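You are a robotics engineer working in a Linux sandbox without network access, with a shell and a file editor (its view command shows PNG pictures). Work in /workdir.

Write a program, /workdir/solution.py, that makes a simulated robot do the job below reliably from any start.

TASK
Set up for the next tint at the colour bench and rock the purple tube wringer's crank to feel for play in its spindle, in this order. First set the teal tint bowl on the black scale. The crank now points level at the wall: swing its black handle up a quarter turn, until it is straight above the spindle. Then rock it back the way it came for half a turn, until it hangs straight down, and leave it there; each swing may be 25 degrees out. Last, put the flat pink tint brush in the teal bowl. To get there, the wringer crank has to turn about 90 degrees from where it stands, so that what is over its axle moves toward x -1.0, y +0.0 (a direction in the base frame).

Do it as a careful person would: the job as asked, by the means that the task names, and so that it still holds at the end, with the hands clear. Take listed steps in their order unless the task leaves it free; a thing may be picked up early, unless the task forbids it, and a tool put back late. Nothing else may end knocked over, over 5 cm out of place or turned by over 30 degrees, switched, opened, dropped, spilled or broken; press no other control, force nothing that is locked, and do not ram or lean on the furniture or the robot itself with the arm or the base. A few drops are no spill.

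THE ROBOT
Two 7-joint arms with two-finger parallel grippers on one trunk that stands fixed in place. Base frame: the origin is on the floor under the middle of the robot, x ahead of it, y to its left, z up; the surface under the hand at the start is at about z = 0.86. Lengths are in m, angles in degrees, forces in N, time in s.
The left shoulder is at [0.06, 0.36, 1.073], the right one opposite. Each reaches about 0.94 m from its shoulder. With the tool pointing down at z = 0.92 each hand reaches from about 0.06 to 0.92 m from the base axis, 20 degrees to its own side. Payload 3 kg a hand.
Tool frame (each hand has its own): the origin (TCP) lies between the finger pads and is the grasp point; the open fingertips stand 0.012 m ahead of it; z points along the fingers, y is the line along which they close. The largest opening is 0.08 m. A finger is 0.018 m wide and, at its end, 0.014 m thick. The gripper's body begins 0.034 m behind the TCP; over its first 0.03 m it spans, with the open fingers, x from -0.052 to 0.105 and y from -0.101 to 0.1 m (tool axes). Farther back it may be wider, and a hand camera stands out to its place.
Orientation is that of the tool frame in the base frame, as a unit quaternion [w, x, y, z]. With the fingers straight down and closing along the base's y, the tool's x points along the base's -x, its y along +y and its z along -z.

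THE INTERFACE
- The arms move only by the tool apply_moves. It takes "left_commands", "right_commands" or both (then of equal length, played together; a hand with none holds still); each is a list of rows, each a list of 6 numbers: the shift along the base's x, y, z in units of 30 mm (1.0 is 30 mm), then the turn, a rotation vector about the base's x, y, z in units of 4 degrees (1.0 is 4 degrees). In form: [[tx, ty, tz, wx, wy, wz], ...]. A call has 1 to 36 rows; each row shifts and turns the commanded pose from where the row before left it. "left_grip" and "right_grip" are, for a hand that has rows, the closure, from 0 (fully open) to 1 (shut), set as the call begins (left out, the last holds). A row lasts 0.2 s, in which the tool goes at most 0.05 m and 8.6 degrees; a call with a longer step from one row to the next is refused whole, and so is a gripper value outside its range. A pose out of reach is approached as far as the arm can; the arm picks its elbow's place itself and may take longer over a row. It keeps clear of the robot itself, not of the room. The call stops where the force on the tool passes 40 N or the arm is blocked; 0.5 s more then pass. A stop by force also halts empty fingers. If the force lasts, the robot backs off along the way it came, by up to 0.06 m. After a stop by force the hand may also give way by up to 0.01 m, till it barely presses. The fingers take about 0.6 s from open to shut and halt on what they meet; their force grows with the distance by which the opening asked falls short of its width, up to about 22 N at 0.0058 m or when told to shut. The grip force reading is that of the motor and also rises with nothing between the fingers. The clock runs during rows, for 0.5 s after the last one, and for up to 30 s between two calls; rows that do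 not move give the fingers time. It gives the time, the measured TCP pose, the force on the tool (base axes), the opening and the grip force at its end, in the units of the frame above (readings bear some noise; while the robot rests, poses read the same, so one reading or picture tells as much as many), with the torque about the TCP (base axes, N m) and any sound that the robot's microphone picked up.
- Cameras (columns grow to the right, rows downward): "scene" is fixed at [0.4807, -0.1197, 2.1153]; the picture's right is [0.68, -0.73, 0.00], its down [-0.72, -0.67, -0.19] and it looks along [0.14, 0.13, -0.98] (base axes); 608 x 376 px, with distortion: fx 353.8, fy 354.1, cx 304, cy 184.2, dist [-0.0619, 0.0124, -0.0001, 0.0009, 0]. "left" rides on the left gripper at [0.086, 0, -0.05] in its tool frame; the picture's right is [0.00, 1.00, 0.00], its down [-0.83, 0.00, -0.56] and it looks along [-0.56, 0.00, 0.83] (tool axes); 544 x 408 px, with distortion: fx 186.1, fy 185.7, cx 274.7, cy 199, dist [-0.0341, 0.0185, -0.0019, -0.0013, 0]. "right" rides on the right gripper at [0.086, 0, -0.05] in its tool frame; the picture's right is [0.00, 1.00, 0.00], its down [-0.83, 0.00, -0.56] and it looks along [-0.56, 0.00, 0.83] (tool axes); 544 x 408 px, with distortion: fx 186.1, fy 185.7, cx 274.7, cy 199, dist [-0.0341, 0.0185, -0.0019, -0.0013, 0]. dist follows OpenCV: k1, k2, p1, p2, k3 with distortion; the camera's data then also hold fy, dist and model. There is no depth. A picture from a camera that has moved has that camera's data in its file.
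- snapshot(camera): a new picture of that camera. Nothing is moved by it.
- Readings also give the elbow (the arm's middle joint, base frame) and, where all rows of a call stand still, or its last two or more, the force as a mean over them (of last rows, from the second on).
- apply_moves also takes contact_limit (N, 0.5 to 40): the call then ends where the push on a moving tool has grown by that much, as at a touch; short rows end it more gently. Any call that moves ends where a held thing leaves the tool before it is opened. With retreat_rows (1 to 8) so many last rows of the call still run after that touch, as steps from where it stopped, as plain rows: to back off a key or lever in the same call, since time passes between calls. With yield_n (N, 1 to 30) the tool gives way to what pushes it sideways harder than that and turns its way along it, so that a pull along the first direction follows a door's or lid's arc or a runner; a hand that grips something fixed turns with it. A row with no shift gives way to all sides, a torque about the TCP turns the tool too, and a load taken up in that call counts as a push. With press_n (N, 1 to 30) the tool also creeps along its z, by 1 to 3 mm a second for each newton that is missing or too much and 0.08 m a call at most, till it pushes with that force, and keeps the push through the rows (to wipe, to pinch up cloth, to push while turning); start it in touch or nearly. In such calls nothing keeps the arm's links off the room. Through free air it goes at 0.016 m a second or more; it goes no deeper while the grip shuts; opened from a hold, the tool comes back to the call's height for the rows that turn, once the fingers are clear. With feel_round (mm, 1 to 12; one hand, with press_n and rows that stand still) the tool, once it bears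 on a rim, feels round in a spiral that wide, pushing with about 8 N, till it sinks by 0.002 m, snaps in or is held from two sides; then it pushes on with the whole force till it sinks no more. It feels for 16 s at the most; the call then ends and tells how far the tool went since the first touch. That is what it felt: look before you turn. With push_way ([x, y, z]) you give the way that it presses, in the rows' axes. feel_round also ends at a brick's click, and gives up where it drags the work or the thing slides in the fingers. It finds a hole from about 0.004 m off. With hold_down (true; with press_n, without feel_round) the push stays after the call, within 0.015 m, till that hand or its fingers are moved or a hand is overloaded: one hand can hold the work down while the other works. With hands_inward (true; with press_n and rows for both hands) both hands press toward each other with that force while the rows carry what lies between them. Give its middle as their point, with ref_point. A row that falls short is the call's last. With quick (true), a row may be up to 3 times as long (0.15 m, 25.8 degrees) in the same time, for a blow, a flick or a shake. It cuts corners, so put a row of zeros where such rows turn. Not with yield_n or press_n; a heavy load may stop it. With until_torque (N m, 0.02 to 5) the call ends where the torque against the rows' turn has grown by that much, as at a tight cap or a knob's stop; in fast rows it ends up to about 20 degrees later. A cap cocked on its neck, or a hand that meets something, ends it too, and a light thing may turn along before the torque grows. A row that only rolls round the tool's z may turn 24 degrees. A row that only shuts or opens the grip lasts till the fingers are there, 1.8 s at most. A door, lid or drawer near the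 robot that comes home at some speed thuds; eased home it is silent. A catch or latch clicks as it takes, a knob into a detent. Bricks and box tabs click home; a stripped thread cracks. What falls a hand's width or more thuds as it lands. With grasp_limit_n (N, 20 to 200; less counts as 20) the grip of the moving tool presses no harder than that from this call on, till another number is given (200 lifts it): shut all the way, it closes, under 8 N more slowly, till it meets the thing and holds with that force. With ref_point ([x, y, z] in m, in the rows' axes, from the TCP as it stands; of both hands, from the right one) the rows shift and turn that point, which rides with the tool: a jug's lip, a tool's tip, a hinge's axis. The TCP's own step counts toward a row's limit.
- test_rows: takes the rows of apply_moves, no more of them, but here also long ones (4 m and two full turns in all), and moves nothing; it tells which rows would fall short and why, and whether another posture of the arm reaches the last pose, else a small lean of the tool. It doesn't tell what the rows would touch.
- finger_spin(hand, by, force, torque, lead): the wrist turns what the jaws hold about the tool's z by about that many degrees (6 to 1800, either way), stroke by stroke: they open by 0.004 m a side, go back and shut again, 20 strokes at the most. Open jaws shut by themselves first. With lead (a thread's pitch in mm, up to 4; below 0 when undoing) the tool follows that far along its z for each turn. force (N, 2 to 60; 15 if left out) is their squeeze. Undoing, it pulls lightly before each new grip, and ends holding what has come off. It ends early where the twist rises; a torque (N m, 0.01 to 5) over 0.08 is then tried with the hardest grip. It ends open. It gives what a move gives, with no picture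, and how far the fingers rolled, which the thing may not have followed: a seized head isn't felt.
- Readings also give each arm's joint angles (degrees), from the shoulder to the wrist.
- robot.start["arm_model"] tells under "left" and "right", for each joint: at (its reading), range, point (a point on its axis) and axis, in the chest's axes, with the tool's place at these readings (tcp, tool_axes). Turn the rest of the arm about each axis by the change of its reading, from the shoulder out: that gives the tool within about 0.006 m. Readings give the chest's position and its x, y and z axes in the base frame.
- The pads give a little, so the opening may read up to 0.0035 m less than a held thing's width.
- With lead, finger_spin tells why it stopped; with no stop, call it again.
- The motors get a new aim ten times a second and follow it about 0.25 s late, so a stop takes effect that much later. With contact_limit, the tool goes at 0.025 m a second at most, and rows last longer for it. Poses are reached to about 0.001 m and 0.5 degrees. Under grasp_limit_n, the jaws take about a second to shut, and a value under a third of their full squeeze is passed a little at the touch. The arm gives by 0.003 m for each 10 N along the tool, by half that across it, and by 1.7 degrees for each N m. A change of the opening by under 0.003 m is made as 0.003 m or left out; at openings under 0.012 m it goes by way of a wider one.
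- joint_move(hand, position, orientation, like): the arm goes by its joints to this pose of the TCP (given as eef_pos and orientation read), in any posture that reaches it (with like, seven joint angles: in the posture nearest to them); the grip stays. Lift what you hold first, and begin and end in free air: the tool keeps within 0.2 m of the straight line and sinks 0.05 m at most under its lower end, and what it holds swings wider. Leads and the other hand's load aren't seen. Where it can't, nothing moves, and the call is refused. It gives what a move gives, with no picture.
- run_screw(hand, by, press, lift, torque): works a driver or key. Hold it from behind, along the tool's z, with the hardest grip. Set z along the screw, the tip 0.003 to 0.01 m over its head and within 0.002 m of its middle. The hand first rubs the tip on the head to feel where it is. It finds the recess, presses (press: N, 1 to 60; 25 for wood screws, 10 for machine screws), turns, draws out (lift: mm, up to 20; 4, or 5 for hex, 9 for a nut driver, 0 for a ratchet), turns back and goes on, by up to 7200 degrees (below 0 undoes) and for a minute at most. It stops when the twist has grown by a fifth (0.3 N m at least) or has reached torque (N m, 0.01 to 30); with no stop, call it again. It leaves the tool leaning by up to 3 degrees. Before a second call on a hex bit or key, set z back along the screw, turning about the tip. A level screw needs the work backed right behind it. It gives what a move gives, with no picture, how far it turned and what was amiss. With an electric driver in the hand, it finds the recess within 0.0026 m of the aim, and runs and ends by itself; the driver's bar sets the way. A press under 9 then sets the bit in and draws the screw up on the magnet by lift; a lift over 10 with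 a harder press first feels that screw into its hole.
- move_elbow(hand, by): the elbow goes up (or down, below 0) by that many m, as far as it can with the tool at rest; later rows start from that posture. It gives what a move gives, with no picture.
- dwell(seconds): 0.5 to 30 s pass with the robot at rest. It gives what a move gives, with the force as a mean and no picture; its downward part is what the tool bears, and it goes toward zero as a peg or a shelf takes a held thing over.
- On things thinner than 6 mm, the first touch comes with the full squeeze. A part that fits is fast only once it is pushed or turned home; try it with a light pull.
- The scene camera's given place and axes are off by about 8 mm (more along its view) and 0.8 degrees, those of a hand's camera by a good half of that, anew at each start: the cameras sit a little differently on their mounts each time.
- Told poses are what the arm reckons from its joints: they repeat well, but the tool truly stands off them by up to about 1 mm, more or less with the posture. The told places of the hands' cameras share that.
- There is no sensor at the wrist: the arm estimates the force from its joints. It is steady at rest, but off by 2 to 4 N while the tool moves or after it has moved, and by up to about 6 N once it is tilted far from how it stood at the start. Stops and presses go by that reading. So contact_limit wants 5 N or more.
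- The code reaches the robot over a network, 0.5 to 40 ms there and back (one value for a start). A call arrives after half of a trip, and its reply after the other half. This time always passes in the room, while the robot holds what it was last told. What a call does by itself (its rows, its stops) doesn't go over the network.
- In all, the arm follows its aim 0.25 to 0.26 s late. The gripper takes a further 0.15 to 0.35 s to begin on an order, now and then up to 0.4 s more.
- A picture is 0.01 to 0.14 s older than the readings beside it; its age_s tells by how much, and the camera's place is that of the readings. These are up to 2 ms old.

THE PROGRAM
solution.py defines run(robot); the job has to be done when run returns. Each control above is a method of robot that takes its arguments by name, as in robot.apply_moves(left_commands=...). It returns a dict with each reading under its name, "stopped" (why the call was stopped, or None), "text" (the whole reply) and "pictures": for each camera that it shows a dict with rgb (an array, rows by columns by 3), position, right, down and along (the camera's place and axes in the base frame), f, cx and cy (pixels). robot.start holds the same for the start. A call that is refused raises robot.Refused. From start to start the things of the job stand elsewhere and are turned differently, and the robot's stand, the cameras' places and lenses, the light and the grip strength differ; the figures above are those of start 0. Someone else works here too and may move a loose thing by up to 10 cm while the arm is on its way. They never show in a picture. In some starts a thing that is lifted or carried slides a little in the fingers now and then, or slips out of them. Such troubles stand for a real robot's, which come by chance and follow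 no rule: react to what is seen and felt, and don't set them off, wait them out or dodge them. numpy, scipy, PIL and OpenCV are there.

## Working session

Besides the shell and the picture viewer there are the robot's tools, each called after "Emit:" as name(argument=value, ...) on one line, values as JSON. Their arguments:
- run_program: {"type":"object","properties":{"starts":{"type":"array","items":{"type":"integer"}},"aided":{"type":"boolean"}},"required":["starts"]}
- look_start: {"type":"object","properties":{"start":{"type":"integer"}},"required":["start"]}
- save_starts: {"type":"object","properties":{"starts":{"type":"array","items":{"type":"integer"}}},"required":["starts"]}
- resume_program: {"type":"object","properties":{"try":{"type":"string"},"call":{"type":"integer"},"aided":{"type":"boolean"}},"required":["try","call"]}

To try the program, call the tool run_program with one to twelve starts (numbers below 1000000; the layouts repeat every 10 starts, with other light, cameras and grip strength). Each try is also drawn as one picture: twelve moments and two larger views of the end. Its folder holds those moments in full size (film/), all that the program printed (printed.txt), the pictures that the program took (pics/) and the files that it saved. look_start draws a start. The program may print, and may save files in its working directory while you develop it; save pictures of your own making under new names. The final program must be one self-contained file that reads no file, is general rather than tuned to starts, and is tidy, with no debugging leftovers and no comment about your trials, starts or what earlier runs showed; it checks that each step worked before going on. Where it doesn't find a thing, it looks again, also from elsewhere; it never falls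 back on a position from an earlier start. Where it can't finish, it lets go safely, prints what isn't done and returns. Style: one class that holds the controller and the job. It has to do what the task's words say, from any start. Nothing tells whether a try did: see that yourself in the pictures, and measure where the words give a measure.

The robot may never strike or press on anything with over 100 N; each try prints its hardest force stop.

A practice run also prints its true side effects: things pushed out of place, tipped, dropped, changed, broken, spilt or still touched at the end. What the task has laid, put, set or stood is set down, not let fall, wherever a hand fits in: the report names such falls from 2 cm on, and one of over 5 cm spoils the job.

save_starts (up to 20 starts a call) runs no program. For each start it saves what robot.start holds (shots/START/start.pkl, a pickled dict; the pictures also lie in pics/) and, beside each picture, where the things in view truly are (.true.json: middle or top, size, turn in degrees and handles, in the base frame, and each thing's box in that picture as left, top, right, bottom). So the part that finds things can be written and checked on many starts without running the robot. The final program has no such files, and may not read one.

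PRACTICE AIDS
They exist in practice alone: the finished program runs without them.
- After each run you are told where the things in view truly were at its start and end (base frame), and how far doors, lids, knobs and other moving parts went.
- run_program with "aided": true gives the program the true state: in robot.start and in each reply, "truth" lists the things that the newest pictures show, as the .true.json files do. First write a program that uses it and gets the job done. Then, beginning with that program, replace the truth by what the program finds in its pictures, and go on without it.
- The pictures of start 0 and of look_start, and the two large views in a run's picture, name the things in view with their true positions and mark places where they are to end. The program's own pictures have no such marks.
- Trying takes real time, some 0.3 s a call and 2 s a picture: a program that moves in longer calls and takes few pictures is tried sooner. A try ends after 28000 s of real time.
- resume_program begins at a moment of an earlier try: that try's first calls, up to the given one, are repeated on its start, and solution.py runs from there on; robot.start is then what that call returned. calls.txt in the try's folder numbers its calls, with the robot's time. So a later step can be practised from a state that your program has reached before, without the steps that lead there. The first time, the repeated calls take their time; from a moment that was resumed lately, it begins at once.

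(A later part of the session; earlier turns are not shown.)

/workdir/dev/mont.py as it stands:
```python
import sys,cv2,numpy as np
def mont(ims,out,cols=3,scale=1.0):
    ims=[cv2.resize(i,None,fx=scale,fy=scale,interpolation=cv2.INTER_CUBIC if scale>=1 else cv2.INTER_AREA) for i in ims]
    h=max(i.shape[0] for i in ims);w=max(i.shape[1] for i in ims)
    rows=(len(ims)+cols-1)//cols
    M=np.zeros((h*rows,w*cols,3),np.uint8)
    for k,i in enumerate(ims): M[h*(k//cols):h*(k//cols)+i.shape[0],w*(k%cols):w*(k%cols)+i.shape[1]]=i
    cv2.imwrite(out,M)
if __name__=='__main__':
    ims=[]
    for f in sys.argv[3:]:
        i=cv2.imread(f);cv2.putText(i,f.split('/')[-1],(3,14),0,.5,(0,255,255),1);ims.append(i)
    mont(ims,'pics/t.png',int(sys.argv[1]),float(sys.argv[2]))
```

```bash
cd /workdir; cat dev/p2_plan.py dev/p3_ways.py
```

```text
    # ------------------------------------------------------------------ planning

    def links(self, hand, joints):
        """For rows of joint angles: points on the joints' axes, these axes, and the tool."""
        arm = self.arms[hand]
        frame = np.tile(np.eye(3), (len(joints), 1, 1))
        origin = np.tile(self.state["chest position"], (len(joints), 1))
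        points, axes = [], []
        for point, axis, change in zip(arm["point"], arm["axis"], (joints - arm["at"]).T):
            points.append(origin + frame @ point)
            axes.append(frame @ axis)
            frame = frame @ self.turn(axis / np.linalg.norm(axis), change)
            origin = points[-1] - frame @ point
        return np.stack(points, 1), np.stack(axes, 1), origin + frame @ arm["tcp"], frame @ arm["tool_axes"].T

    def follow(self, hand, paths):
        """Predicts the arm along many paths: the strain of each, and balls round the forearm."""
        low, high = self.arms[hand]["range"].T
        joints = np.tile(self.state[hand + "_joint angles"], (len(paths), 1))
        frames = self.tool_axes(paths)
        strain = np.zeros(len(paths))
        balls = []
        for k in range(paths.shape[1]):
            for _ in range(4):
                points, axes, place, frame = self.links(hand, joints)
                twist = 0.5 * np.cross(frame, frames[:, k], axis=1).sum(2)
                error = np.c_[paths[:, k, :3] - place, 0.3 * twist]
                jacobian = np.concatenate([np.cross(axes, place[:, None] - points), 0.3 * axes], 2)
                gram = jacobian.transpose(0, 2, 1) @ jacobian + 2e-4 * np.eye(6)
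                step = np.degrees(jacobian @ np.linalg.solve(gram, error[..., None]))[..., 0]
                joints = np.clip(joints + np.clip(step, -15, 15), low, high)
            room = np.minimum(joints - low, high - joints)
            room[:, 3] = np.minimum(room[:, 3], joints[:, 3] - 30)
            missed = (np.linalg.norm(error, axis=1) > 0.004) | (room.min(1) < 4)
            strain = np.maximum(strain, (np.clip(1 - room / 30, 0, 1) ** 2).sum(1) + 100 * missed)
            elbow, wrist = points[:, 3], points[:, 4]
            balls.append(np.stack([elbow + part * (wrist - elbow) for part in (0, 0.3, 0.55, 0.8, 1)], 1))
        return strain, np.stack(balls, 1)

    def solids(self):
        """What to keep clear of, as upright prisms: pose, lower and upper corner, edge radius."""
        wringer = self.things["wringer"]
        x, _, z = self.handle_place(wringer[5], 0)
        solids = {
            "head": (wringer, (-0.043, 0.0, -0.096), (0.008, 0.063, 0.04), 0),
            "post": (wringer, (0.1, 0.0, -0.25), (0.16, 0.06, 0.055), 0),
            "bracket": (wringer, (0.0, 0.015, -0.06), (0.11, 0.045, -0.02), 0),
            "handle": (wringer, (x - HANDLE_R, HANDLE_SPAN[0], z - HANDLE_R), (x + HANDLE_R, 0, z + HANDLE_R), 0),
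            "spouts": (wringer, (0.0, -1.5, -0.022), (0.4, -0.18, 0.012), 0),
            "bottles": (wringer, (0.08, -1.5, -0.25), (0.4, -0.14, 0.012), 0),
            "mixer": (wringer, (-0.09, 0.24, -0.25), (0.4, 1.0, 0.07), 0),
            "shelf": (wringer, (0.2, -1.5, 0.22), (0.6, 1.5, 1.0), 0),
            "wall": (wringer, (0.3, -1.5, -0.25), (0.6, 1.5, 1.0), 0)}
        solids["scale"] = (self.things["scale"], (SCALE_FRONT, -SCALE_HALF, 0), (SCALE_BACK, SCALE_HALF, SCALE_Z), 0)
        if "bowl" in self.things:
            solids["bowl"] = (self.things["bowl"], (0, 0, 0), (0, 0, RIM_Z), RIM_R)
        return solids

    def gaps(self, centres, radii, skip=(), lowest=0.0):
        """For each path, the least gap between its balls and each obstacle."""
        def gap(across, upward):
            inside = np.minimum(np.maximum(across, upward), 0)
            outside = np.hypot(np.maximum(across, 0), np.maximum(upward, 0))
            return (inside + outside - radii).reshape(len(centres), -1).min(1)

        centres = centres.astype(np.float32)
        gaps = []
        for name, (pose, low, high, radius) in self.solids().items():
            if name not in skip:
                local = (centres - np.float32(pose[:3])) @ np.float32(self.turn((0, 0, 1), pose[3]))
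                beyond = np.maximum(np.float32(low) - local, local - np.float32(high))
                across = np.hypot(np.maximum(beyond[..., 0], 0), np.maximum(beyond[..., 1], 0))
                gaps.append(gap(across - radius, beyond[..., 2]))
        cells = np.clip(((centres[..., :2] - MAP_LOW) / MAP_CELL).round().astype(int), 0, np.subtract(MAP_SHAPE, 1))
        for height, distance in self.clutter.items():
            if height >= lowest:
                gaps.append(gap(distance[cells[..., 0], cells[..., 1]], centres[..., 2] - BENCH_Z - height))
        return np.array(gaps)

    def crowding(self, paths, opening, target, load=None):
        """Costs of how near the hand, and a load on part of each path, come to the things around."""
        def spread(balls, part=slice(None)):
            return balls[..., None, :, :3] @ frames[:, part].swapaxes(-1, -2) + paths[:, part, None, :3]

        frames = self.tool_axes(paths)
        fingers = np.array([(0, sign * (opening / 2 + out), z, 0.009) for sign in (-1, 1)
                            for out, z in ((0.007, 0.003), (0.008, -0.01), (0.016, -0.025))])
        body = spread(HAND_BALLS)
        over_bench = (body[..., 2] - HAND_BALLS[:, 3]).min((1, 2)) - BENCH_Z - FLAT_THINGS
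        cost = self.tightness(self.gaps(body, HAND_BALLS[:, 3], [target] * (target == "bowl")), 0.035)
        cost += self.tightness(over_bench[None], 0.01)
        cost += self.tightness(self.gaps(spread(fingers), fingers[:, 3], [target], TALL_THINGS), 0.02)
        if load:
            part, balls = load
            gaps = self.gaps(spread(balls, part), balls[:, None, :, 3], ["bowl", "scale"], TALL_THINGS)
            cost += self.tightness(gaps + 0.006, 0.02)
        return cost

    @staticmethod
    def tightness(gaps, wanted):
        return (np.clip(1 - gaps / wanted, 0, 3) ** 2).sum(0) + 100 * (gaps.min(0) < 0)

    def rate(self, hand, keys, costs, target, load=None):
        """Adds to the costs of ways through key poses: 100 and more where the arm would not pass.

        The fingers may touch the target. load is (first key, last key, balls in the tool frame).
        """
        first, last, balls = load or (0, 0, None)
        rough = costs + self.crowding(keys, OPENING[target], target, load and (slice(first, last + 1), balls))
        tried = np.argsort(rough)[:600]
        keys = np.concatenate([np.tile(self.at[hand], (len(tried), 1, 1)), keys[tried]], 1)
        change = np.abs(np.diff(keys, axis=1))
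        length = np.linalg.norm(change[..., :3], axis=2) + 0.002 * change[..., 3:].max(2)
        counts = (length.max(0) / 0.05).astype(int) + 1
        paths = np.concatenate([np.linspace(keys[:, k], keys[:, k + 1], count + 1, axis=1)[:, 1:]
                                for k, count in enumerate(counts)], 1)
        ends = np.cumsum(counts)
        load = load and (slice(ends[first] - 1, ends[last]), balls[tried])
        strain, forearm = self.follow(hand, paths)
        total = np.full(len(costs), 1000.0)
        total[tried] = (costs[tried] + 0.2 * length.sum(1) + strain + self.crowding(paths, OPENING[target], target, load)
                        + self.tightness(self.gaps(forearm, 0.085), 0.03))
        return total

    def in_reach(self, hand, keys):
        path = self.steps([self.at[hand], *keys], 0.5, 60.0)
        if len(path) > 36:
            path = path[np.linspace(0, len(path) - 1, 36).round().astype(int)]
        try:
            return "fall short" not in self.robot.test_rows(**{hand + "_commands": self.rows(hand, path)})["text"]
        except self.robot.Refused:
            return False

    def wrist_heading(self, hand, place, heading, spin):
        """The equal heading that lies within the travel of the wrist's last joint."""
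        shoulder = self.arms[hand]["point"][0]
        bearing = np.degrees(np.arctan2(place[1] - shoulder[1], place[0] - shoulder[0]))
        return self.wrapped(heading, bearing - 45 * SIDE[hand] - spin)

    def gripping(self, pose, hold):
        """The tool pose for a thing's pose; a hold is (along, up, lean, spin) in the thing's frame."""
        along, up, lean, spin = hold
        heading, pitch = np.radians(pose[3:5])
        ahead = along * np.cos(pitch) - up * np.sin(pitch)
        rise = along * np.sin(pitch) + up * np.cos(pitch)
        return np.array([pose[0] + ahead * np.cos(heading), pose[1] + ahead * np.sin(heading), pose[2] + rise,
                         pose[3], pose[4] + lean, 0, spin])

    def holds(self, name, hand):
        """The ways to take a thing, each with a small cost."""
        for lean, spin in itertools.product((0, 10, 18, 24), (0, -180 * SIDE[hand])):
            if name == "bowl":
                yield (-TAB_R, TAB_Z - 0.001, lean, spin), 0.3 * (spin != 0)
            else:
                up = 0.0012 + FINGER_AHEAD * np.cos(np.radians(lean)) + FINGER_HALF * np.sin(np.radians(lean))
                for along in (-0.035, -0.055, -0.07):
                    yield (along, up, lean, spin), 0.3 * (spin != 0) - 10 * (along + 0.035)

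    def load_balls(self, name, hold):
        """Balls round a held thing, in the tool frame."""
        if name == "bowl":
            balls = np.vstack([np.c_[self.ring(radius - 0.012, z, 10), np.full(10, 0.012)]
                               for radius, z in ((FOOT_R + 0.008, 0.012), (RIM_R, RIM_Z - 0.01))])
        else:
            balls = np.array([(x, 0, 0.003, 0.008) for x in (-0.1, -0.05, 0.0, 0.04)]
                             + [(x, y, 0.003, 0.008) for x in (0.065, 0.1) for y in (-0.015, 0.015)])
        tool = self.gripping(np.zeros(6), hold)
        return np.c_[(balls[:, :3] - tool[:3]) @ self.tool_axes(tool), balls[:, 3]]

    def endings(self, name, stage):
        """The last poses of a thing on its way to where it is put down, each with a small cost."""
        if stage:
            for spot, heading in itertools.product(self.free_spots(name), (-40, 0, 40)):
                end = np.r_[spot, BENCH_Z, heading, 0, 0]
                yield [self.shifted(end, (0, 0, up)) for up in (0.032, 0.032, 0)], abs(heading) / 50
        elif name == "bowl":
            scale = self.things["scale"]
            for turn in range(-60, 61, 15):
                end = np.r_[scale[:3] + (0, 0, SCALE_Z), scale[3] + turn, 0, 0]
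                back = self.turn((0, 0, 1), scale[3]) @ (-0.16, 0, 0.014)
                yield [self.shifted(end, back), self.shifted(end, (0, 0, 0.014)), end], (turn / 100) ** 2
        else:
            bowl = self.things["bowl"]
            tip = np.sqrt(FLOOR_R ** 2 - BRUSH_HALF ** 2) - 0.001
            slope = np.degrees(np.arctan2(RIM_Z - FLOOR_Z, RIM_R + tip))
            for turn in range(-80, 81, 20):
                level = np.r_[bowl[:3], self.things["scale"][3] + turn, 0, 0]
                at_tip = np.r_[self.placed(level, (tip, 0, FLOOR_Z + 0.001)), level[3], -slope, 0]
                yield ([np.r_[self.placed(at_tip, (-BRUSH_TIP - back, 0, up)), at_tip[3:]]
                        for back, up in ((0.12, 0.016), (0.012, 0.01), (0, 0))], (turn / 100) ** 2)

    def carries(self, name, hand, start, hold, stage):
        """The tool's key poses from a lifted thing's pose until the hand has left it again."""
        for (entry, *rest), cost in self.endings(name, stage):
            ending = np.array([entry, *rest])
            ending[:, 3] = self.wrist_heading(hand, entry, entry[3], hold[3])
            for detour, raised in ((0, 0), (0.07, 0), (0.14, 0), (0, 0.045)):
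                vias = np.array([start + part * (ending[0] - start) for part in (0, 0.3, 0.75, 1)])
                vias[1:3, 0] -= detour
                vias[:, 2] = np.maximum(vias[:, 2], BENCH_Z + 0.032 + raised)
                if name == "brush" and not stage:
                    vias[2, 2] = max(vias[2, 2], ending[0, 2])
                keys = [self.gripping(pose, hold) for pose in (*vias, *ending)]
                away = self.turn((0, 0, 1), keys[-1][3]) @ (-1.0, 0, 0)
                keys.append(self.shifted(keys[-1], 0.025 * away + (0, 0, 0.03)))
                keys.append(self.shifted(keys[-1], 0.05 * away + (-0.07, 0, 0.05)))
                yield keys, cost + 20 * raised

    def best(self, options):
        """The cheapest of (cost, hand, keys, ...) that the arm itself reckons to be in reach."""
        for option in sorted(options, key=lambda option: option[0])[:8]:
            if option[0] < 100 and self.in_reach(option[1], option[2]):
                return option
        return None

    def plan_pick(self, name, hands, stage=False):
        """Plans the whole way from taking a thing to leaving it: (cost, hand, keys, hold)."""
        options = []
        for hand in hands:
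            ways = []
            for hold, hold_cost in self.holds(name, hand):
                pose = self.things[name].copy()
                pose[3] = self.wrist_heading(hand, pose, pose[3], hold[3])
                grasp = self.gripping(pose, hold)
                approach = [self.shifted(grasp, (0, 0, up)) for up in (0.12, 0.04, 0)]
                balls = self.load_balls(name, hold)
                lifted = self.shifted(pose, (0, 0, 0.032))
                for keys, cost in self.carries(name, hand, lifted, hold, stage):
                    ways.append((approach + keys, balls, hold, hold_cost + cost))
            if ways:
                keys, balls, holds, costs = zip(*ways)
                costs = self.rate(hand, np.array(keys), np.array(costs), name, (3, 9, np.array(balls)))
                options += [(cost, hand, *way) for cost, *way in zip(costs, keys, holds)]
        return self.best(options)

    def plan_carry(self, name, hand, hold, stage):
        """Plans the way of a held thing: (cost, hand, keys)."""
        tool = self.at[hand]
        start = np.r_[tool[:4], tool[4] - hold[2], 0]
        start[:3] = self.placed(start, (-hold[0], 0, -hold[1]))
        start[4] = 0
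        ways = list(self.carries(name, hand, start, hold, stage))
        if not ways:
            return None
        keys, costs = zip(*ways)
        balls = np.tile(self.load_balls(name, hold), (len(keys), 1, 1))
        costs = self.rate(hand, np.array(keys), np.array(costs), name, (0, 6, balls))
        return self.best([(cost, hand, way) for cost, way in zip(costs, keys)])

    def crank_pose(self, angle, grip):
        """The tool pose on the crank's handle; the tool follows a share of the crank's turn."""
        pitch, share, side, spin = grip
        wringer = self.things["wringer"]
        return np.r_[self.placed(wringer, self.handle_place(angle, -0.04)), wringer[3], pitch + share * angle, side, spin]

    def backed(self, pose, by):
        return self.shifted(pose, -by * self.tool_axes(pose)[:, 2])

    def plan_crank(self, goals, hands):
        """Plans how to hold the crank through its swings: (cost, hand, keys, grip)."""
        angles = [self.things["wringer"][5], *goals]
        angles = np.concatenate([np.linspace(a, b, 5) for a, b in zip(angles[:-1], angles[1:])])
        grips = list(itertools.product(range(15, 106, 15), (0, 0.15, 0.3, 0.45), (15, 25, 35, 45), (90, -90)))
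        keys = []
        for grip in grips:
            arc = [self.crank_pose(angle, grip) for angle in angles]
            keys.append([self.backed(arc[0], 0.15), self.backed(arc[0], 0.05), *arc,
                         self.backed(arc[-1], 0.05), self.backed(arc[-1], 0.15)])
        options = []
        for hand in hands:
            costs = self.rate(hand, np.array(keys), 2 * (0.45 - np.array(grips)[:, 1]), "handle")
            options += [(cost, hand, way, grip) for cost, way, grip in zip(costs, keys, grips)]
        return self.best(options)
```

```bash
cd /workdir; cat dev/vis.py dev/truthconv.py dev/offplan.py dev/exp2.py; echo ------; cat dev/exp1.py
```

```text
import json,pickle,numpy as np,cv2,sys
sys.path.insert(0,'/workdir/dev')
from mont import mont
np.set_printoptions(precision=4,suppress=True,linewidth=160)
def load(f):
    p={k:(np.array(v) if isinstance(v,list) else v) for k,v in json.load(open(f[:-4]+'.json')).items()}
    p['rgb']=cv2.imread(f)[...,::-1].copy();return p
def proj(p,P):
    P=np.atleast_2d(P)-p['position']
    x=P@p['right'];y=P@p['down'];z=P@p['along']
    x=x/z;y=y/z;k1,k2,p1,p2,k3=p['dist'];r=x*x+y*y
    g=1+k1*r+k2*r*r+k3*r**3
    return np.c_[p['f']*(x*g+2*p1*x*y+p2*(r+2*x*x))+p['cx'],p['fy']*(y*g+p1*(r+2*y*y)+2*p2*x*y)+p['cy']]
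def rays(p,uv):
    K=np.array([[p['f'],0,p['cx']],[0,p['fy'],p['cy']],[0,0,1]])
    n=cv2.undistortPointsIter(np.array(uv,float).reshape(-1,1,2),K,p['dist'],None,None,(3,30,1e-8)).reshape(-1,2)
    d=n[:,:1]*p['right']+n[:,1:]*p['down']+p['along'];return d/np.linalg.norm(d,axis=1,keepdims=True)
def onz(p,uv,z,ax=2):
    d=rays(p,uv);return p['position']+d*((z-p['position'][ax])/d[:,ax])[:,None]
def tri(obs):
    A=np.zeros((3,3));b=np.zeros(3)
    for p,uv in obs:
        d=rays(p,[uv])[0];M=np.eye(3)-np.outer(d,d);A+=M;b+=M@p['position']
    return np.linalg.solve(A,b)
def box(lo,hi):
    L=[];c=[lo,hi]
    for a in range(3):
        for i in (0,1):
            for j in (0,1):
                p=[0,0,0];q=[0,0,0];b,d=(a+1)%3,(a+2)%3
                p[a]=lo[a];q[a]=hi[a];p[b]=q[b]=c[i][b];p[d]=q[d]=c[j][d];L.append(np.linspace(p,q,8))
    return L
def circ(c,r,ax=2):
    t=np.linspace(0,2*np.pi,40);P=np.tile(np.array(c,float),(40,1));P[:,(ax+1)%3]+=r*np.cos(t);P[:,(ax+2)%3]+=r*np.sin(t);return [P]
def zoom(p,c,half,S,lines=(),gam=0.7,ticks=True):
    u=np.round(proj(p,c)[0] if len(c)==3 else c).astype(int);x0,y0=u-half
    im=cv2.copyMakeBorder(p['rgb'][...,::-1],400,400,400,400,0)[y0+400:y0+400+2*half,x0+400:x0+400+2*half]
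    im=(255*(im/255.)**gam).astype(np.uint8)
    im=cv2.resize(im,None,fx=S,fy=S,interpolation=cv2.INTER_CUBIC)
    for L in lines:
        q=(proj(p,L)-[x0,y0]+.5)*S-.5
        cv2.polylines(im,[(q*16).astype(np.int32)],False,(0,255,0),1,cv2.LINE_AA,4)
    if ticks:
        for x in range((x0//20+1)*20,x0+2*half,20):
            X=int((x-x0+.5)*S);cv2.line(im,(X,0),(X,8),(0,0,255));cv2.putText(im,str(x),(X-12,20),0,.4,(0,0,255))
        for y in range((y0//20+1)*20,y0+2*half,20):
            Y=int((y-y0+.5)*S);cv2.line(im,(0,Y),(8,Y),(0,0,255));cv2.putText(im,str(y),(10,Y+4),0,.4,(0,0,255))
    return im
def truth(s):
    th={}
    for c in ['scene','left','right']:
        for t in json.load(open(f'/workdir/shots/{s}/pics/000_{c}.true.json'))['things']:
            th.setdefault(t['name'],t)
    return th
def conv(t):
    n=t['name']
    if n=='tint bowl':
        c=np.array(t['centre']);a=np.radians(t['yaw'])
        return 'bowl',np.r_[c[0]-.018*np.cos(a),c[1]-.018*np.sin(a),t['foot_top_z'][0],(t['yaw']+360)%360-180,0,0]
    if n=='tint brush': return 'brush',np.r_[t['centre'][:2],t['foot_top_z'][0],t['yaw'],0,0]
    if n=='kitchen scale pan': return 'scale',np.r_[t['top'][:2],t['top'][2]-.018,t['yaw']+90,0,0]
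    if n=='wringer crank': return 'wringer',np.r_[t['pivot'],0,0,t['now']-90]
def fakeclutter(b):
    X,Y=np.meshgrid(MAP_LOW[0]+MAP_CELL*np.arange(MAP_SHAPE[0]),MAP_LOW[1]+MAP_CELL*np.arange(MAP_SHAPE[1]),indexing='ij')
    s=b.things['scale'];w=b.things['wringer']
    tall=(np.hypot(X-s[0]+.056,Y-s[1]+.16)<.068)|(np.hypot(X-w[0]+.21,Y-w[1]-.47)<.07)
    low=tall|((abs(X-w[0]+.25)<.07)&(abs(Y-w[1]-.27)<.08))
    b.clutter={LOW_THINGS:ndimage.distance_transform_edt(~low)*MAP_CELL,TALL_THINGS:ndimage.distance_transform_edt(~tall)*MAP_CELL}
import sys,time,pickle,numpy as np
sys.path.insert(0,'dev')
from vis import truth
src=''.join(open(f'dev/{n}.py').read() for n in ('p0_head','p1_geom','p2_plan','p3_ways'))
exec(src)
exec(open('dev/truthconv.py').read())
class R: 
    Refused=KeyError
    def test_rows(s,**k): return {'text':'ok'}
np.set_printoptions(precision=3,suppress=True,linewidth=160)
def make(s):
    r=R();r.start=pickle.load(open(f'shots/{s}/start.pkl','rb'))
    b=TintBench(r)
    for n,t in truth(s).items():
        c=conv(t)
        if c: b.things[c[0]]=c[1]
    fakeclutter(b)
    return b
if __name__=='__main__':
  for s in range(10):
    b=make(s)
    for h in HANDS:
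        t=time.time();p=b.plan_pick('bowl',[h]);print(s,'bowl',h,p and (round(p[0],2),p[3],p[2][2][3].round(),p[2][9][3]),round(time.time()-t,1))
    b.things['bowl']=np.r_[b.things['scale'][:3]+[0,0,.018],0,0,0]
    for h in HANDS:
        t=time.time();p=b.plan_crank([90,-90],[h]);print(s,'crank',h,p and (round(p[0],2),p[3]),round(time.time()-t,1))
    for h in HANDS:
        t=time.time();p=b.plan_pick('brush',[h]);print(s,'brush',h,p and (round(p[0],2),np.array(p[3]),p[2][2][3].round(),p[2][9][3]),round(time.time()-t,1))
np.set_printoptions(precision=4,suppress=True,linewidth=200)
class Dev(TintBench):
    def get(s,name,r=None):
        r=r or s.state
        T=[t for t in r.get('truth',[]) if t['name']=='tint '+name]
        if not T: return None
        t=T[0] if name not in s.things else min(T,key=lambda t:np.linalg.norm(conv(t)[1][:2]-s.things[name][:2]))
        s.things[name]=conv(t)[1];return t
    def show(s,h,tag,name):
        st=s.state;t=s.get(name)
        print('  ',tag,st['t'],'Fz',st[h+'_force'][2],'w',st[h+'_gripper_width'],st[h+'_gripper_force'],st['stopped'] and st['stopped'][:60],t and [t.get(k) for k in('centre','yaw','tilt','foot_top_z')])
    def trial(s,name,h,fn,op,tag):
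        print(name,tag)
        for i in range(3):
            s.get(name,s.robot.snapshot(camera='scene') if i==0 else None);p=s.things[name].copy();g=fn(p)
            s.set_width(h,op);s.move(h,[s.shifted(g,(0,0,.1)),s.shifted(g,(0,0,.04))]);s.get(name,s.robot.snapshot(camera=h))
            if np.abs(p-s.things[name])[:2].max()<.003:break
            print('MOVED',p,s.things[name])
        s.move(h,[g],.3,contact_limit=8);s.set_width(h,0);s.show(h,'shut',name)
        ok=s.move(h,[s.shifted(g,(0,0,.015))],.15);s.show(h,'lift',name)
        for i in range(2):
            if not ok:break
            s.state=s.robot.dwell(seconds=2);s.show(h,'dwell',name)
            ok=s.move(h,[s.shifted(g,(0,.05,.03)),s.shifted(g,(0,0,.03))],.3);s.show(h,'move',name)
        if ok:s.move(h,[g],.2)
        s.set_width(h,op);s.move(h,[s.shifted(g,(0,0,.1))])
def run(robot):
    b=Dev(robot)
    for n in('bowl','brush'):b.get(n)
    b.move('left',[b.rest_pose('left')]);h='right'
    def hold(*H):
        def f(p):
            p=p.copy();p[3]=b.wrist_heading(h,p,p[3],H[3]);return b.gripping(p,H)
        return f
    def rim(lean,depth):
        def f(p):
            hd=p[3]+90 if abs(b.wrapped(p[3]+90))<90 else p[3]-90
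            p=np.r_[p[:3],b.wrapped(hd),0,0];return b.gripping(p,(-.0645+depth*.4,.056-depth,lean,90))
        return f
    b.trial('bowl',h,hold(-.085,.051,18,0),.052,'tab18')
    b.trial('bowl',h,hold(-.08,.049,0,0),.052,'tab0')
    b.trial('bowl',h,rim(20,.012),.04,'rim20')
    b.move(h,[b.rest_pose(h)]);h='left' if b.things['brush'][0]>.43 else 'right'
    for al,lean in((-.035,0),(.02,0),(-.055,20),(.0,20)):
        b.trial('brush',h,hold(al,.0008+.012*np.cos(np.radians(lean))+.009*np.sin(np.radians(lean)),lean,0),.036,f'{al} {lean}')
------
np.set_printoptions(precision=4,suppress=True,linewidth=200)
class Dev(TintBench):
    def tr(s,r=None,cams=()):
        r=r or s.state
        for c in cams: r=s.robot.snapshot(camera=c)
        s.raw=getattr(s,'raw',{})
        for t in r.get('truth',[]):
            c=conv(t)
            if c and (c[0] not in s.things or c[0] in('wringer','scale') or np.linalg.norm(c[1][:2]-s.things[c[0]][:2])<.13 or (c[0]==s.held and s.near(c[1]))):
                if c[0] in s.things and c[0] in ('bowl','brush') and c[0]!=s.held and sum(u['name']==t['name'] for u in r['truth'])>1:
                    if min(np.linalg.norm(conv(u)[1][:2]-s.things[c[0]][:2]) for u in r['truth'] if u['name']==t['name'])<np.linalg.norm(c[1][:2]-s.things[c[0]][:2])-1e-9: continue
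                s.things[c[0]]=c[1];s.raw[c[0]]=t
    def near(s,p):
        return np.linalg.norm(p[:2]-s.exp[:2])<.05
    def show(s,h,tag,name=None):
        st=s.state
        print(tag,st['t'],h,'err',(np.array(st[h+'_eef_pos'])-s.at[h][:3]).round(4),'q',st[h+'_joint angles'],'F',st[h+'_force'],'w',st[h+'_gripper_width'],st[h+'_gripper_force'],st['stopped'],[l for l in st['text'].split('\n') if 'sound' in l or 'heard' in l])
        if name:
            for t in st.get('truth',[]):
                if t['name']==name and np.linalg.norm(np.array(t['centre'])-s.at[h][:3])<.16: print('     ',{k:t.get(k) for k in('centre','yaw','tilt','foot_top_z','now')})
    def put(s,name):
        T='tint '+name
        s.tr(cams=['scene'])
        cost,h,keys,hold=s.plan_pick(name,HANDS);print(name,cost,h,hold,keys[2],keys[9])
        for i in range(3):
            s.set_width(h,OPENING[name]);s.move(h,keys[:1]);p=s.things[name].copy();s.tr(cams=[h]);s.show(h,'above',T)
            if np.abs(p-s.things[name])[:3].max()<.003:
                s.move(h,keys[1:2],.6);s.tr(cams=[h]);s.show(h,'hover',T)
                if np.abs(p-s.things[name])[:3].max()<.003:break
            print('MOVED',p,s.things[name])
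            cost,h,keys,hold=s.plan_pick(name,[h])
        s.move(h,keys[2:3],.3,contact_limit=8);s.show(h,'down',T)
        s.set_width(h,0);s.show(h,'shut',T)
        s.move(h,keys[3:4],.3);s.show(h,'lift',T);s.robot.snapshot(camera=h)
        for k in range(4,8):
            if not s.move(h,keys[k:k+1],.5):break
            s.show(h,'carry',T)
        s.show(h,'entry',T);s.robot.snapshot(camera=h);s.robot.snapshot(camera=[x for x in HANDS if x!=h][0])
        s.move(h,keys[8:9],.3);s.show(h,'over',T);s.robot.snapshot(camera=h)
        s.move(h,keys[9:10],.15,contact_limit=6);s.show(h,'set',T)
        s.set_width(h,OPENING[name]);s.show(h,'open',T)
        s.move(h,keys[10:],.5);s.show(h,'away',T);r=s.robot.snapshot(camera=h)
        sc=s.things['scale']
        for t in r['truth']:
            if t['name']==T and np.linalg.norm(np.array(t['centre'][:2])-sc[:2])<.1: s.things[name]=conv(t)[1];print('END',t,conv(t)[1]-sc)
        s.move(h,[s.rest_pose(h)]);s.show(h,'rest')
    def crank(s):
        cost,h,keys,grip=s.plan_crank([90,-90],['right']);print('crank',cost,h,grip)
        T='wringer crank'
        s.set_width(h,OPENING['handle']);s.move(h,keys[:1]);s.show(h,'far',T);s.robot.snapshot(camera=h)
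        s.move(h,keys[1:2],.5);s.show(h,'near',T);s.robot.snapshot(camera=h)
        s.move(h,keys[2:3],.3,contact_limit=8);s.show(h,'at',T)
        s.set_width(h,0);s.show(h,'shut',T);s.robot.snapshot(camera=h)
        for a,b in ((0,45),(45,90),(90,45),(45,0),(0,-45),(-45,-88)):
            s.move(h,[s.crank_pose(x,grip) for x in np.linspace(a,b,10)[1:]],.3);s.show(h,f'a{b}',T)
            if b in(90,-88):s.robot.snapshot(camera=h)
        s.set_width(h,OPENING['handle']);s.show(h,'open',T)
        s.move(h,keys[-2:],.5);s.show(h,'away',T);s.tr(cams=[h])
        s.move(h,[s.rest_pose(h)]);s.show(h,'rest')
def run(robot):
    b=Dev(robot);b.tr();fakeclutter(b)
    for h in HANDS:b.move(h,[b.rest_pose(h)]);robot.snapshot(camera=h)
    b.put('bowl');b.crank();b.put('brush')
```

```bash
cd /workdir; ls runs/005_start0/pics | tr '\n' ' '; cat dev/mont.py; cat shots/3/pics/000_scene.true.json | head -c 3000; python3 dev/mont.py 2 1.5 shots/1/pics/000_scene.png shots/3/pics/000_scene.png shots/7/pics/000_scene.png shots/12/pics/000_scene.png
```

```text
000_left.json 000_left.png 000_right.json 000_right.png 000_scene.json 000_scene.png 002_left.json 002_left.png 005_right.json 005_right.png 006_scene.json 006_scene.png 011_right.json 011_right.png 013_right.json 013_right.png 018_right.json 018_right.png 024_right.json 024_right.png 025_left.json 025_left.png 028_right.json 028_right.png 033_right.json 033_right.png 039_right.json 039_right.png 042_right.json 042_right.png 045_right.json 045_right.png 049_right.json 049_right.png 056_right.json 056_right.png 060_right.json 060_right.png 062_scene.json 062_scene.png 067_left.json 067_left.png 069_left.json 069_left.png 074_left.json 074_left.png 076_left.json 076_left.png 077_right.json 077_right.png 080_left.json 080_left.png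 085_left.json 085_left.png import sys,cv2,numpy as np
def mont(ims,out,cols=3,scale=1.0):
    ims=[cv2.resize(i,None,fx=scale,fy=scale,interpolation=cv2.INTER_CUBIC if scale>=1 else cv2.INTER_AREA) for i in ims]
    h=max(i.shape[0] for i in ims);w=max(i.shape[1] for i in ims)
    rows=(len(ims)+cols-1)//cols
    M=np.zeros((h*rows,w*cols,3),np.uint8)
    for k,i in enumerate(ims): M[h*(k//cols):h*(k//cols)+i.shape[0],w*(k%cols):w*(k%cols)+i.shape[1]]=i
    cv2.imwrite(out,M)
if __name__=='__main__':
    ims=[]
    for f in sys.argv[3:]:
        i=cv2.imread(f);cv2.putText(i,f.split('/')[-1],(3,14),0,.5,(0,255,255),1);ims.append(i)
    mont(ims,'pics/t.png',int(sys.argv[1]),float(sys.argv[2]))
{"time_s": 0.0, "things": [{"name": "tint bowl", "centre": [0.42, -0.123, 0.888], "size": [0.168, 0.132, 0.056], "yaw": -175.0, "tilt": 0, "foot_top_z": [0.86, 0.916], "handles": [[0.353, -0.129, 0.912]], "box": [322, 216, 361, 266]}, {"name": "kitchen scale pan", "top": [0.678, 0.216, 0.878], "size": [0.146, 0.14], "yaw": -90.0}, {"name": "wringer crank", "centre": [0.738, 0.1, 1.108], "handles": [[0.747, 0.088, 1.108]], "moves": "turns", "axis": [0.0, -1.0, 0.0], "pivot": [0.699, 0.128, 1.108], "now": 90.0, "shut_open": [0.0, 360.0], "box": [286, 111, 310, 130]}, {"name": "tint brush", "centre": [0.378, 0.123, 0.863], "size": [0.21, 0.044, 0.007], "yaw": -3.0, "tilt": 0, "foot_top_z": [0.86, 0.867], "box": [259, 208, 283, 266]}, {"name": "colour cream tube", "centre": [0.68, 0.16, 1.08], "size": [0.04, 0.026, 0.134], "yaw": -90.0, "tilt": 180, "foot_top_z": [1.013, 1.147], "box": [267, 124, 281, 136]}]}
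```

View /workdir/pics/t.png

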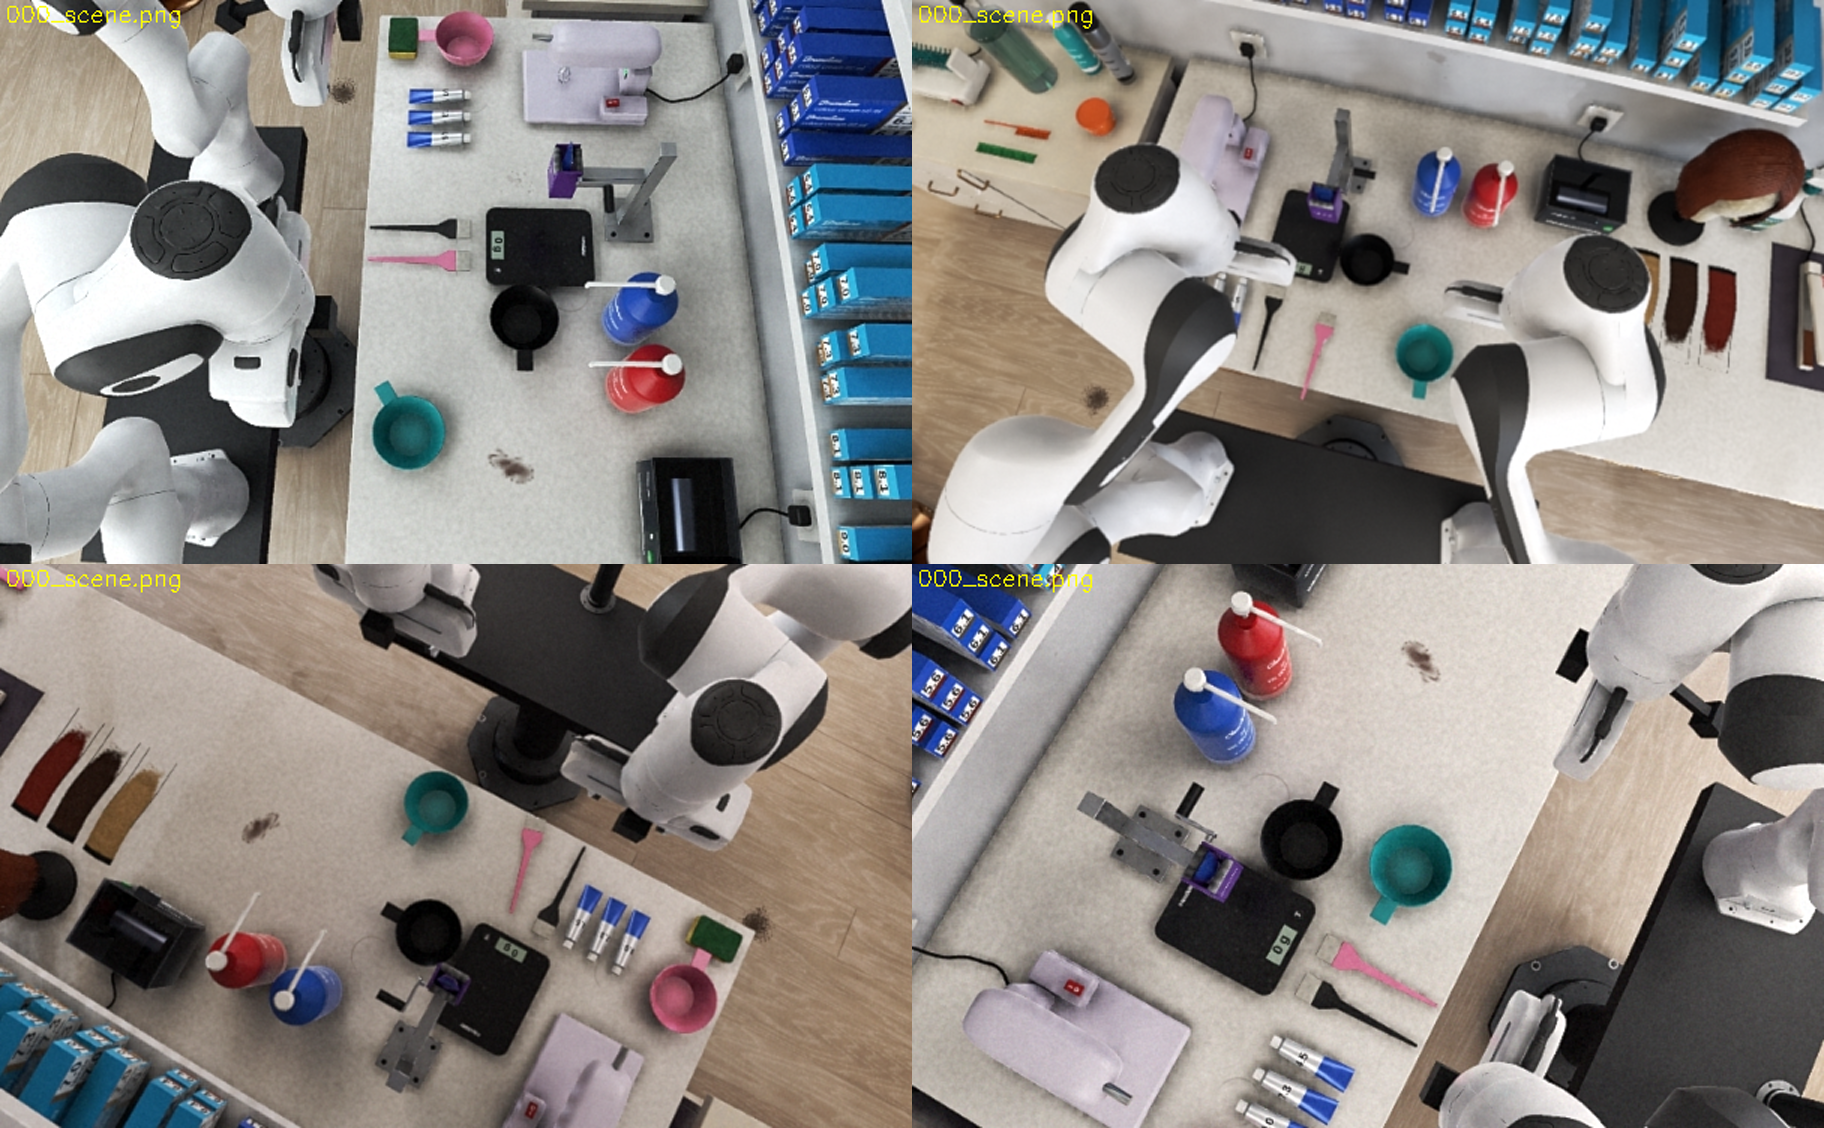

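```bash
cd /workdir; P=runs/005_start0/pics; python3 dev/mont.py 3 1.15 $P/002_left.png $P/005_right.png $P/011_right.png $P/013_right.png $P/018_right.png $P/024_right.png $P/028_right.png $P/033_right.png $P/039_right.png; cp pics/t.png pics/t1.png; python3 dev/mont.py 3 1.15 $P/042_right.png $P/045_right.png $P/049_right.png $P/056_right.png $P/060_right.png $P/067_left.png $P/069_left.png $P/074_left.png $P/085_left.png
```

```text
(no output)
```

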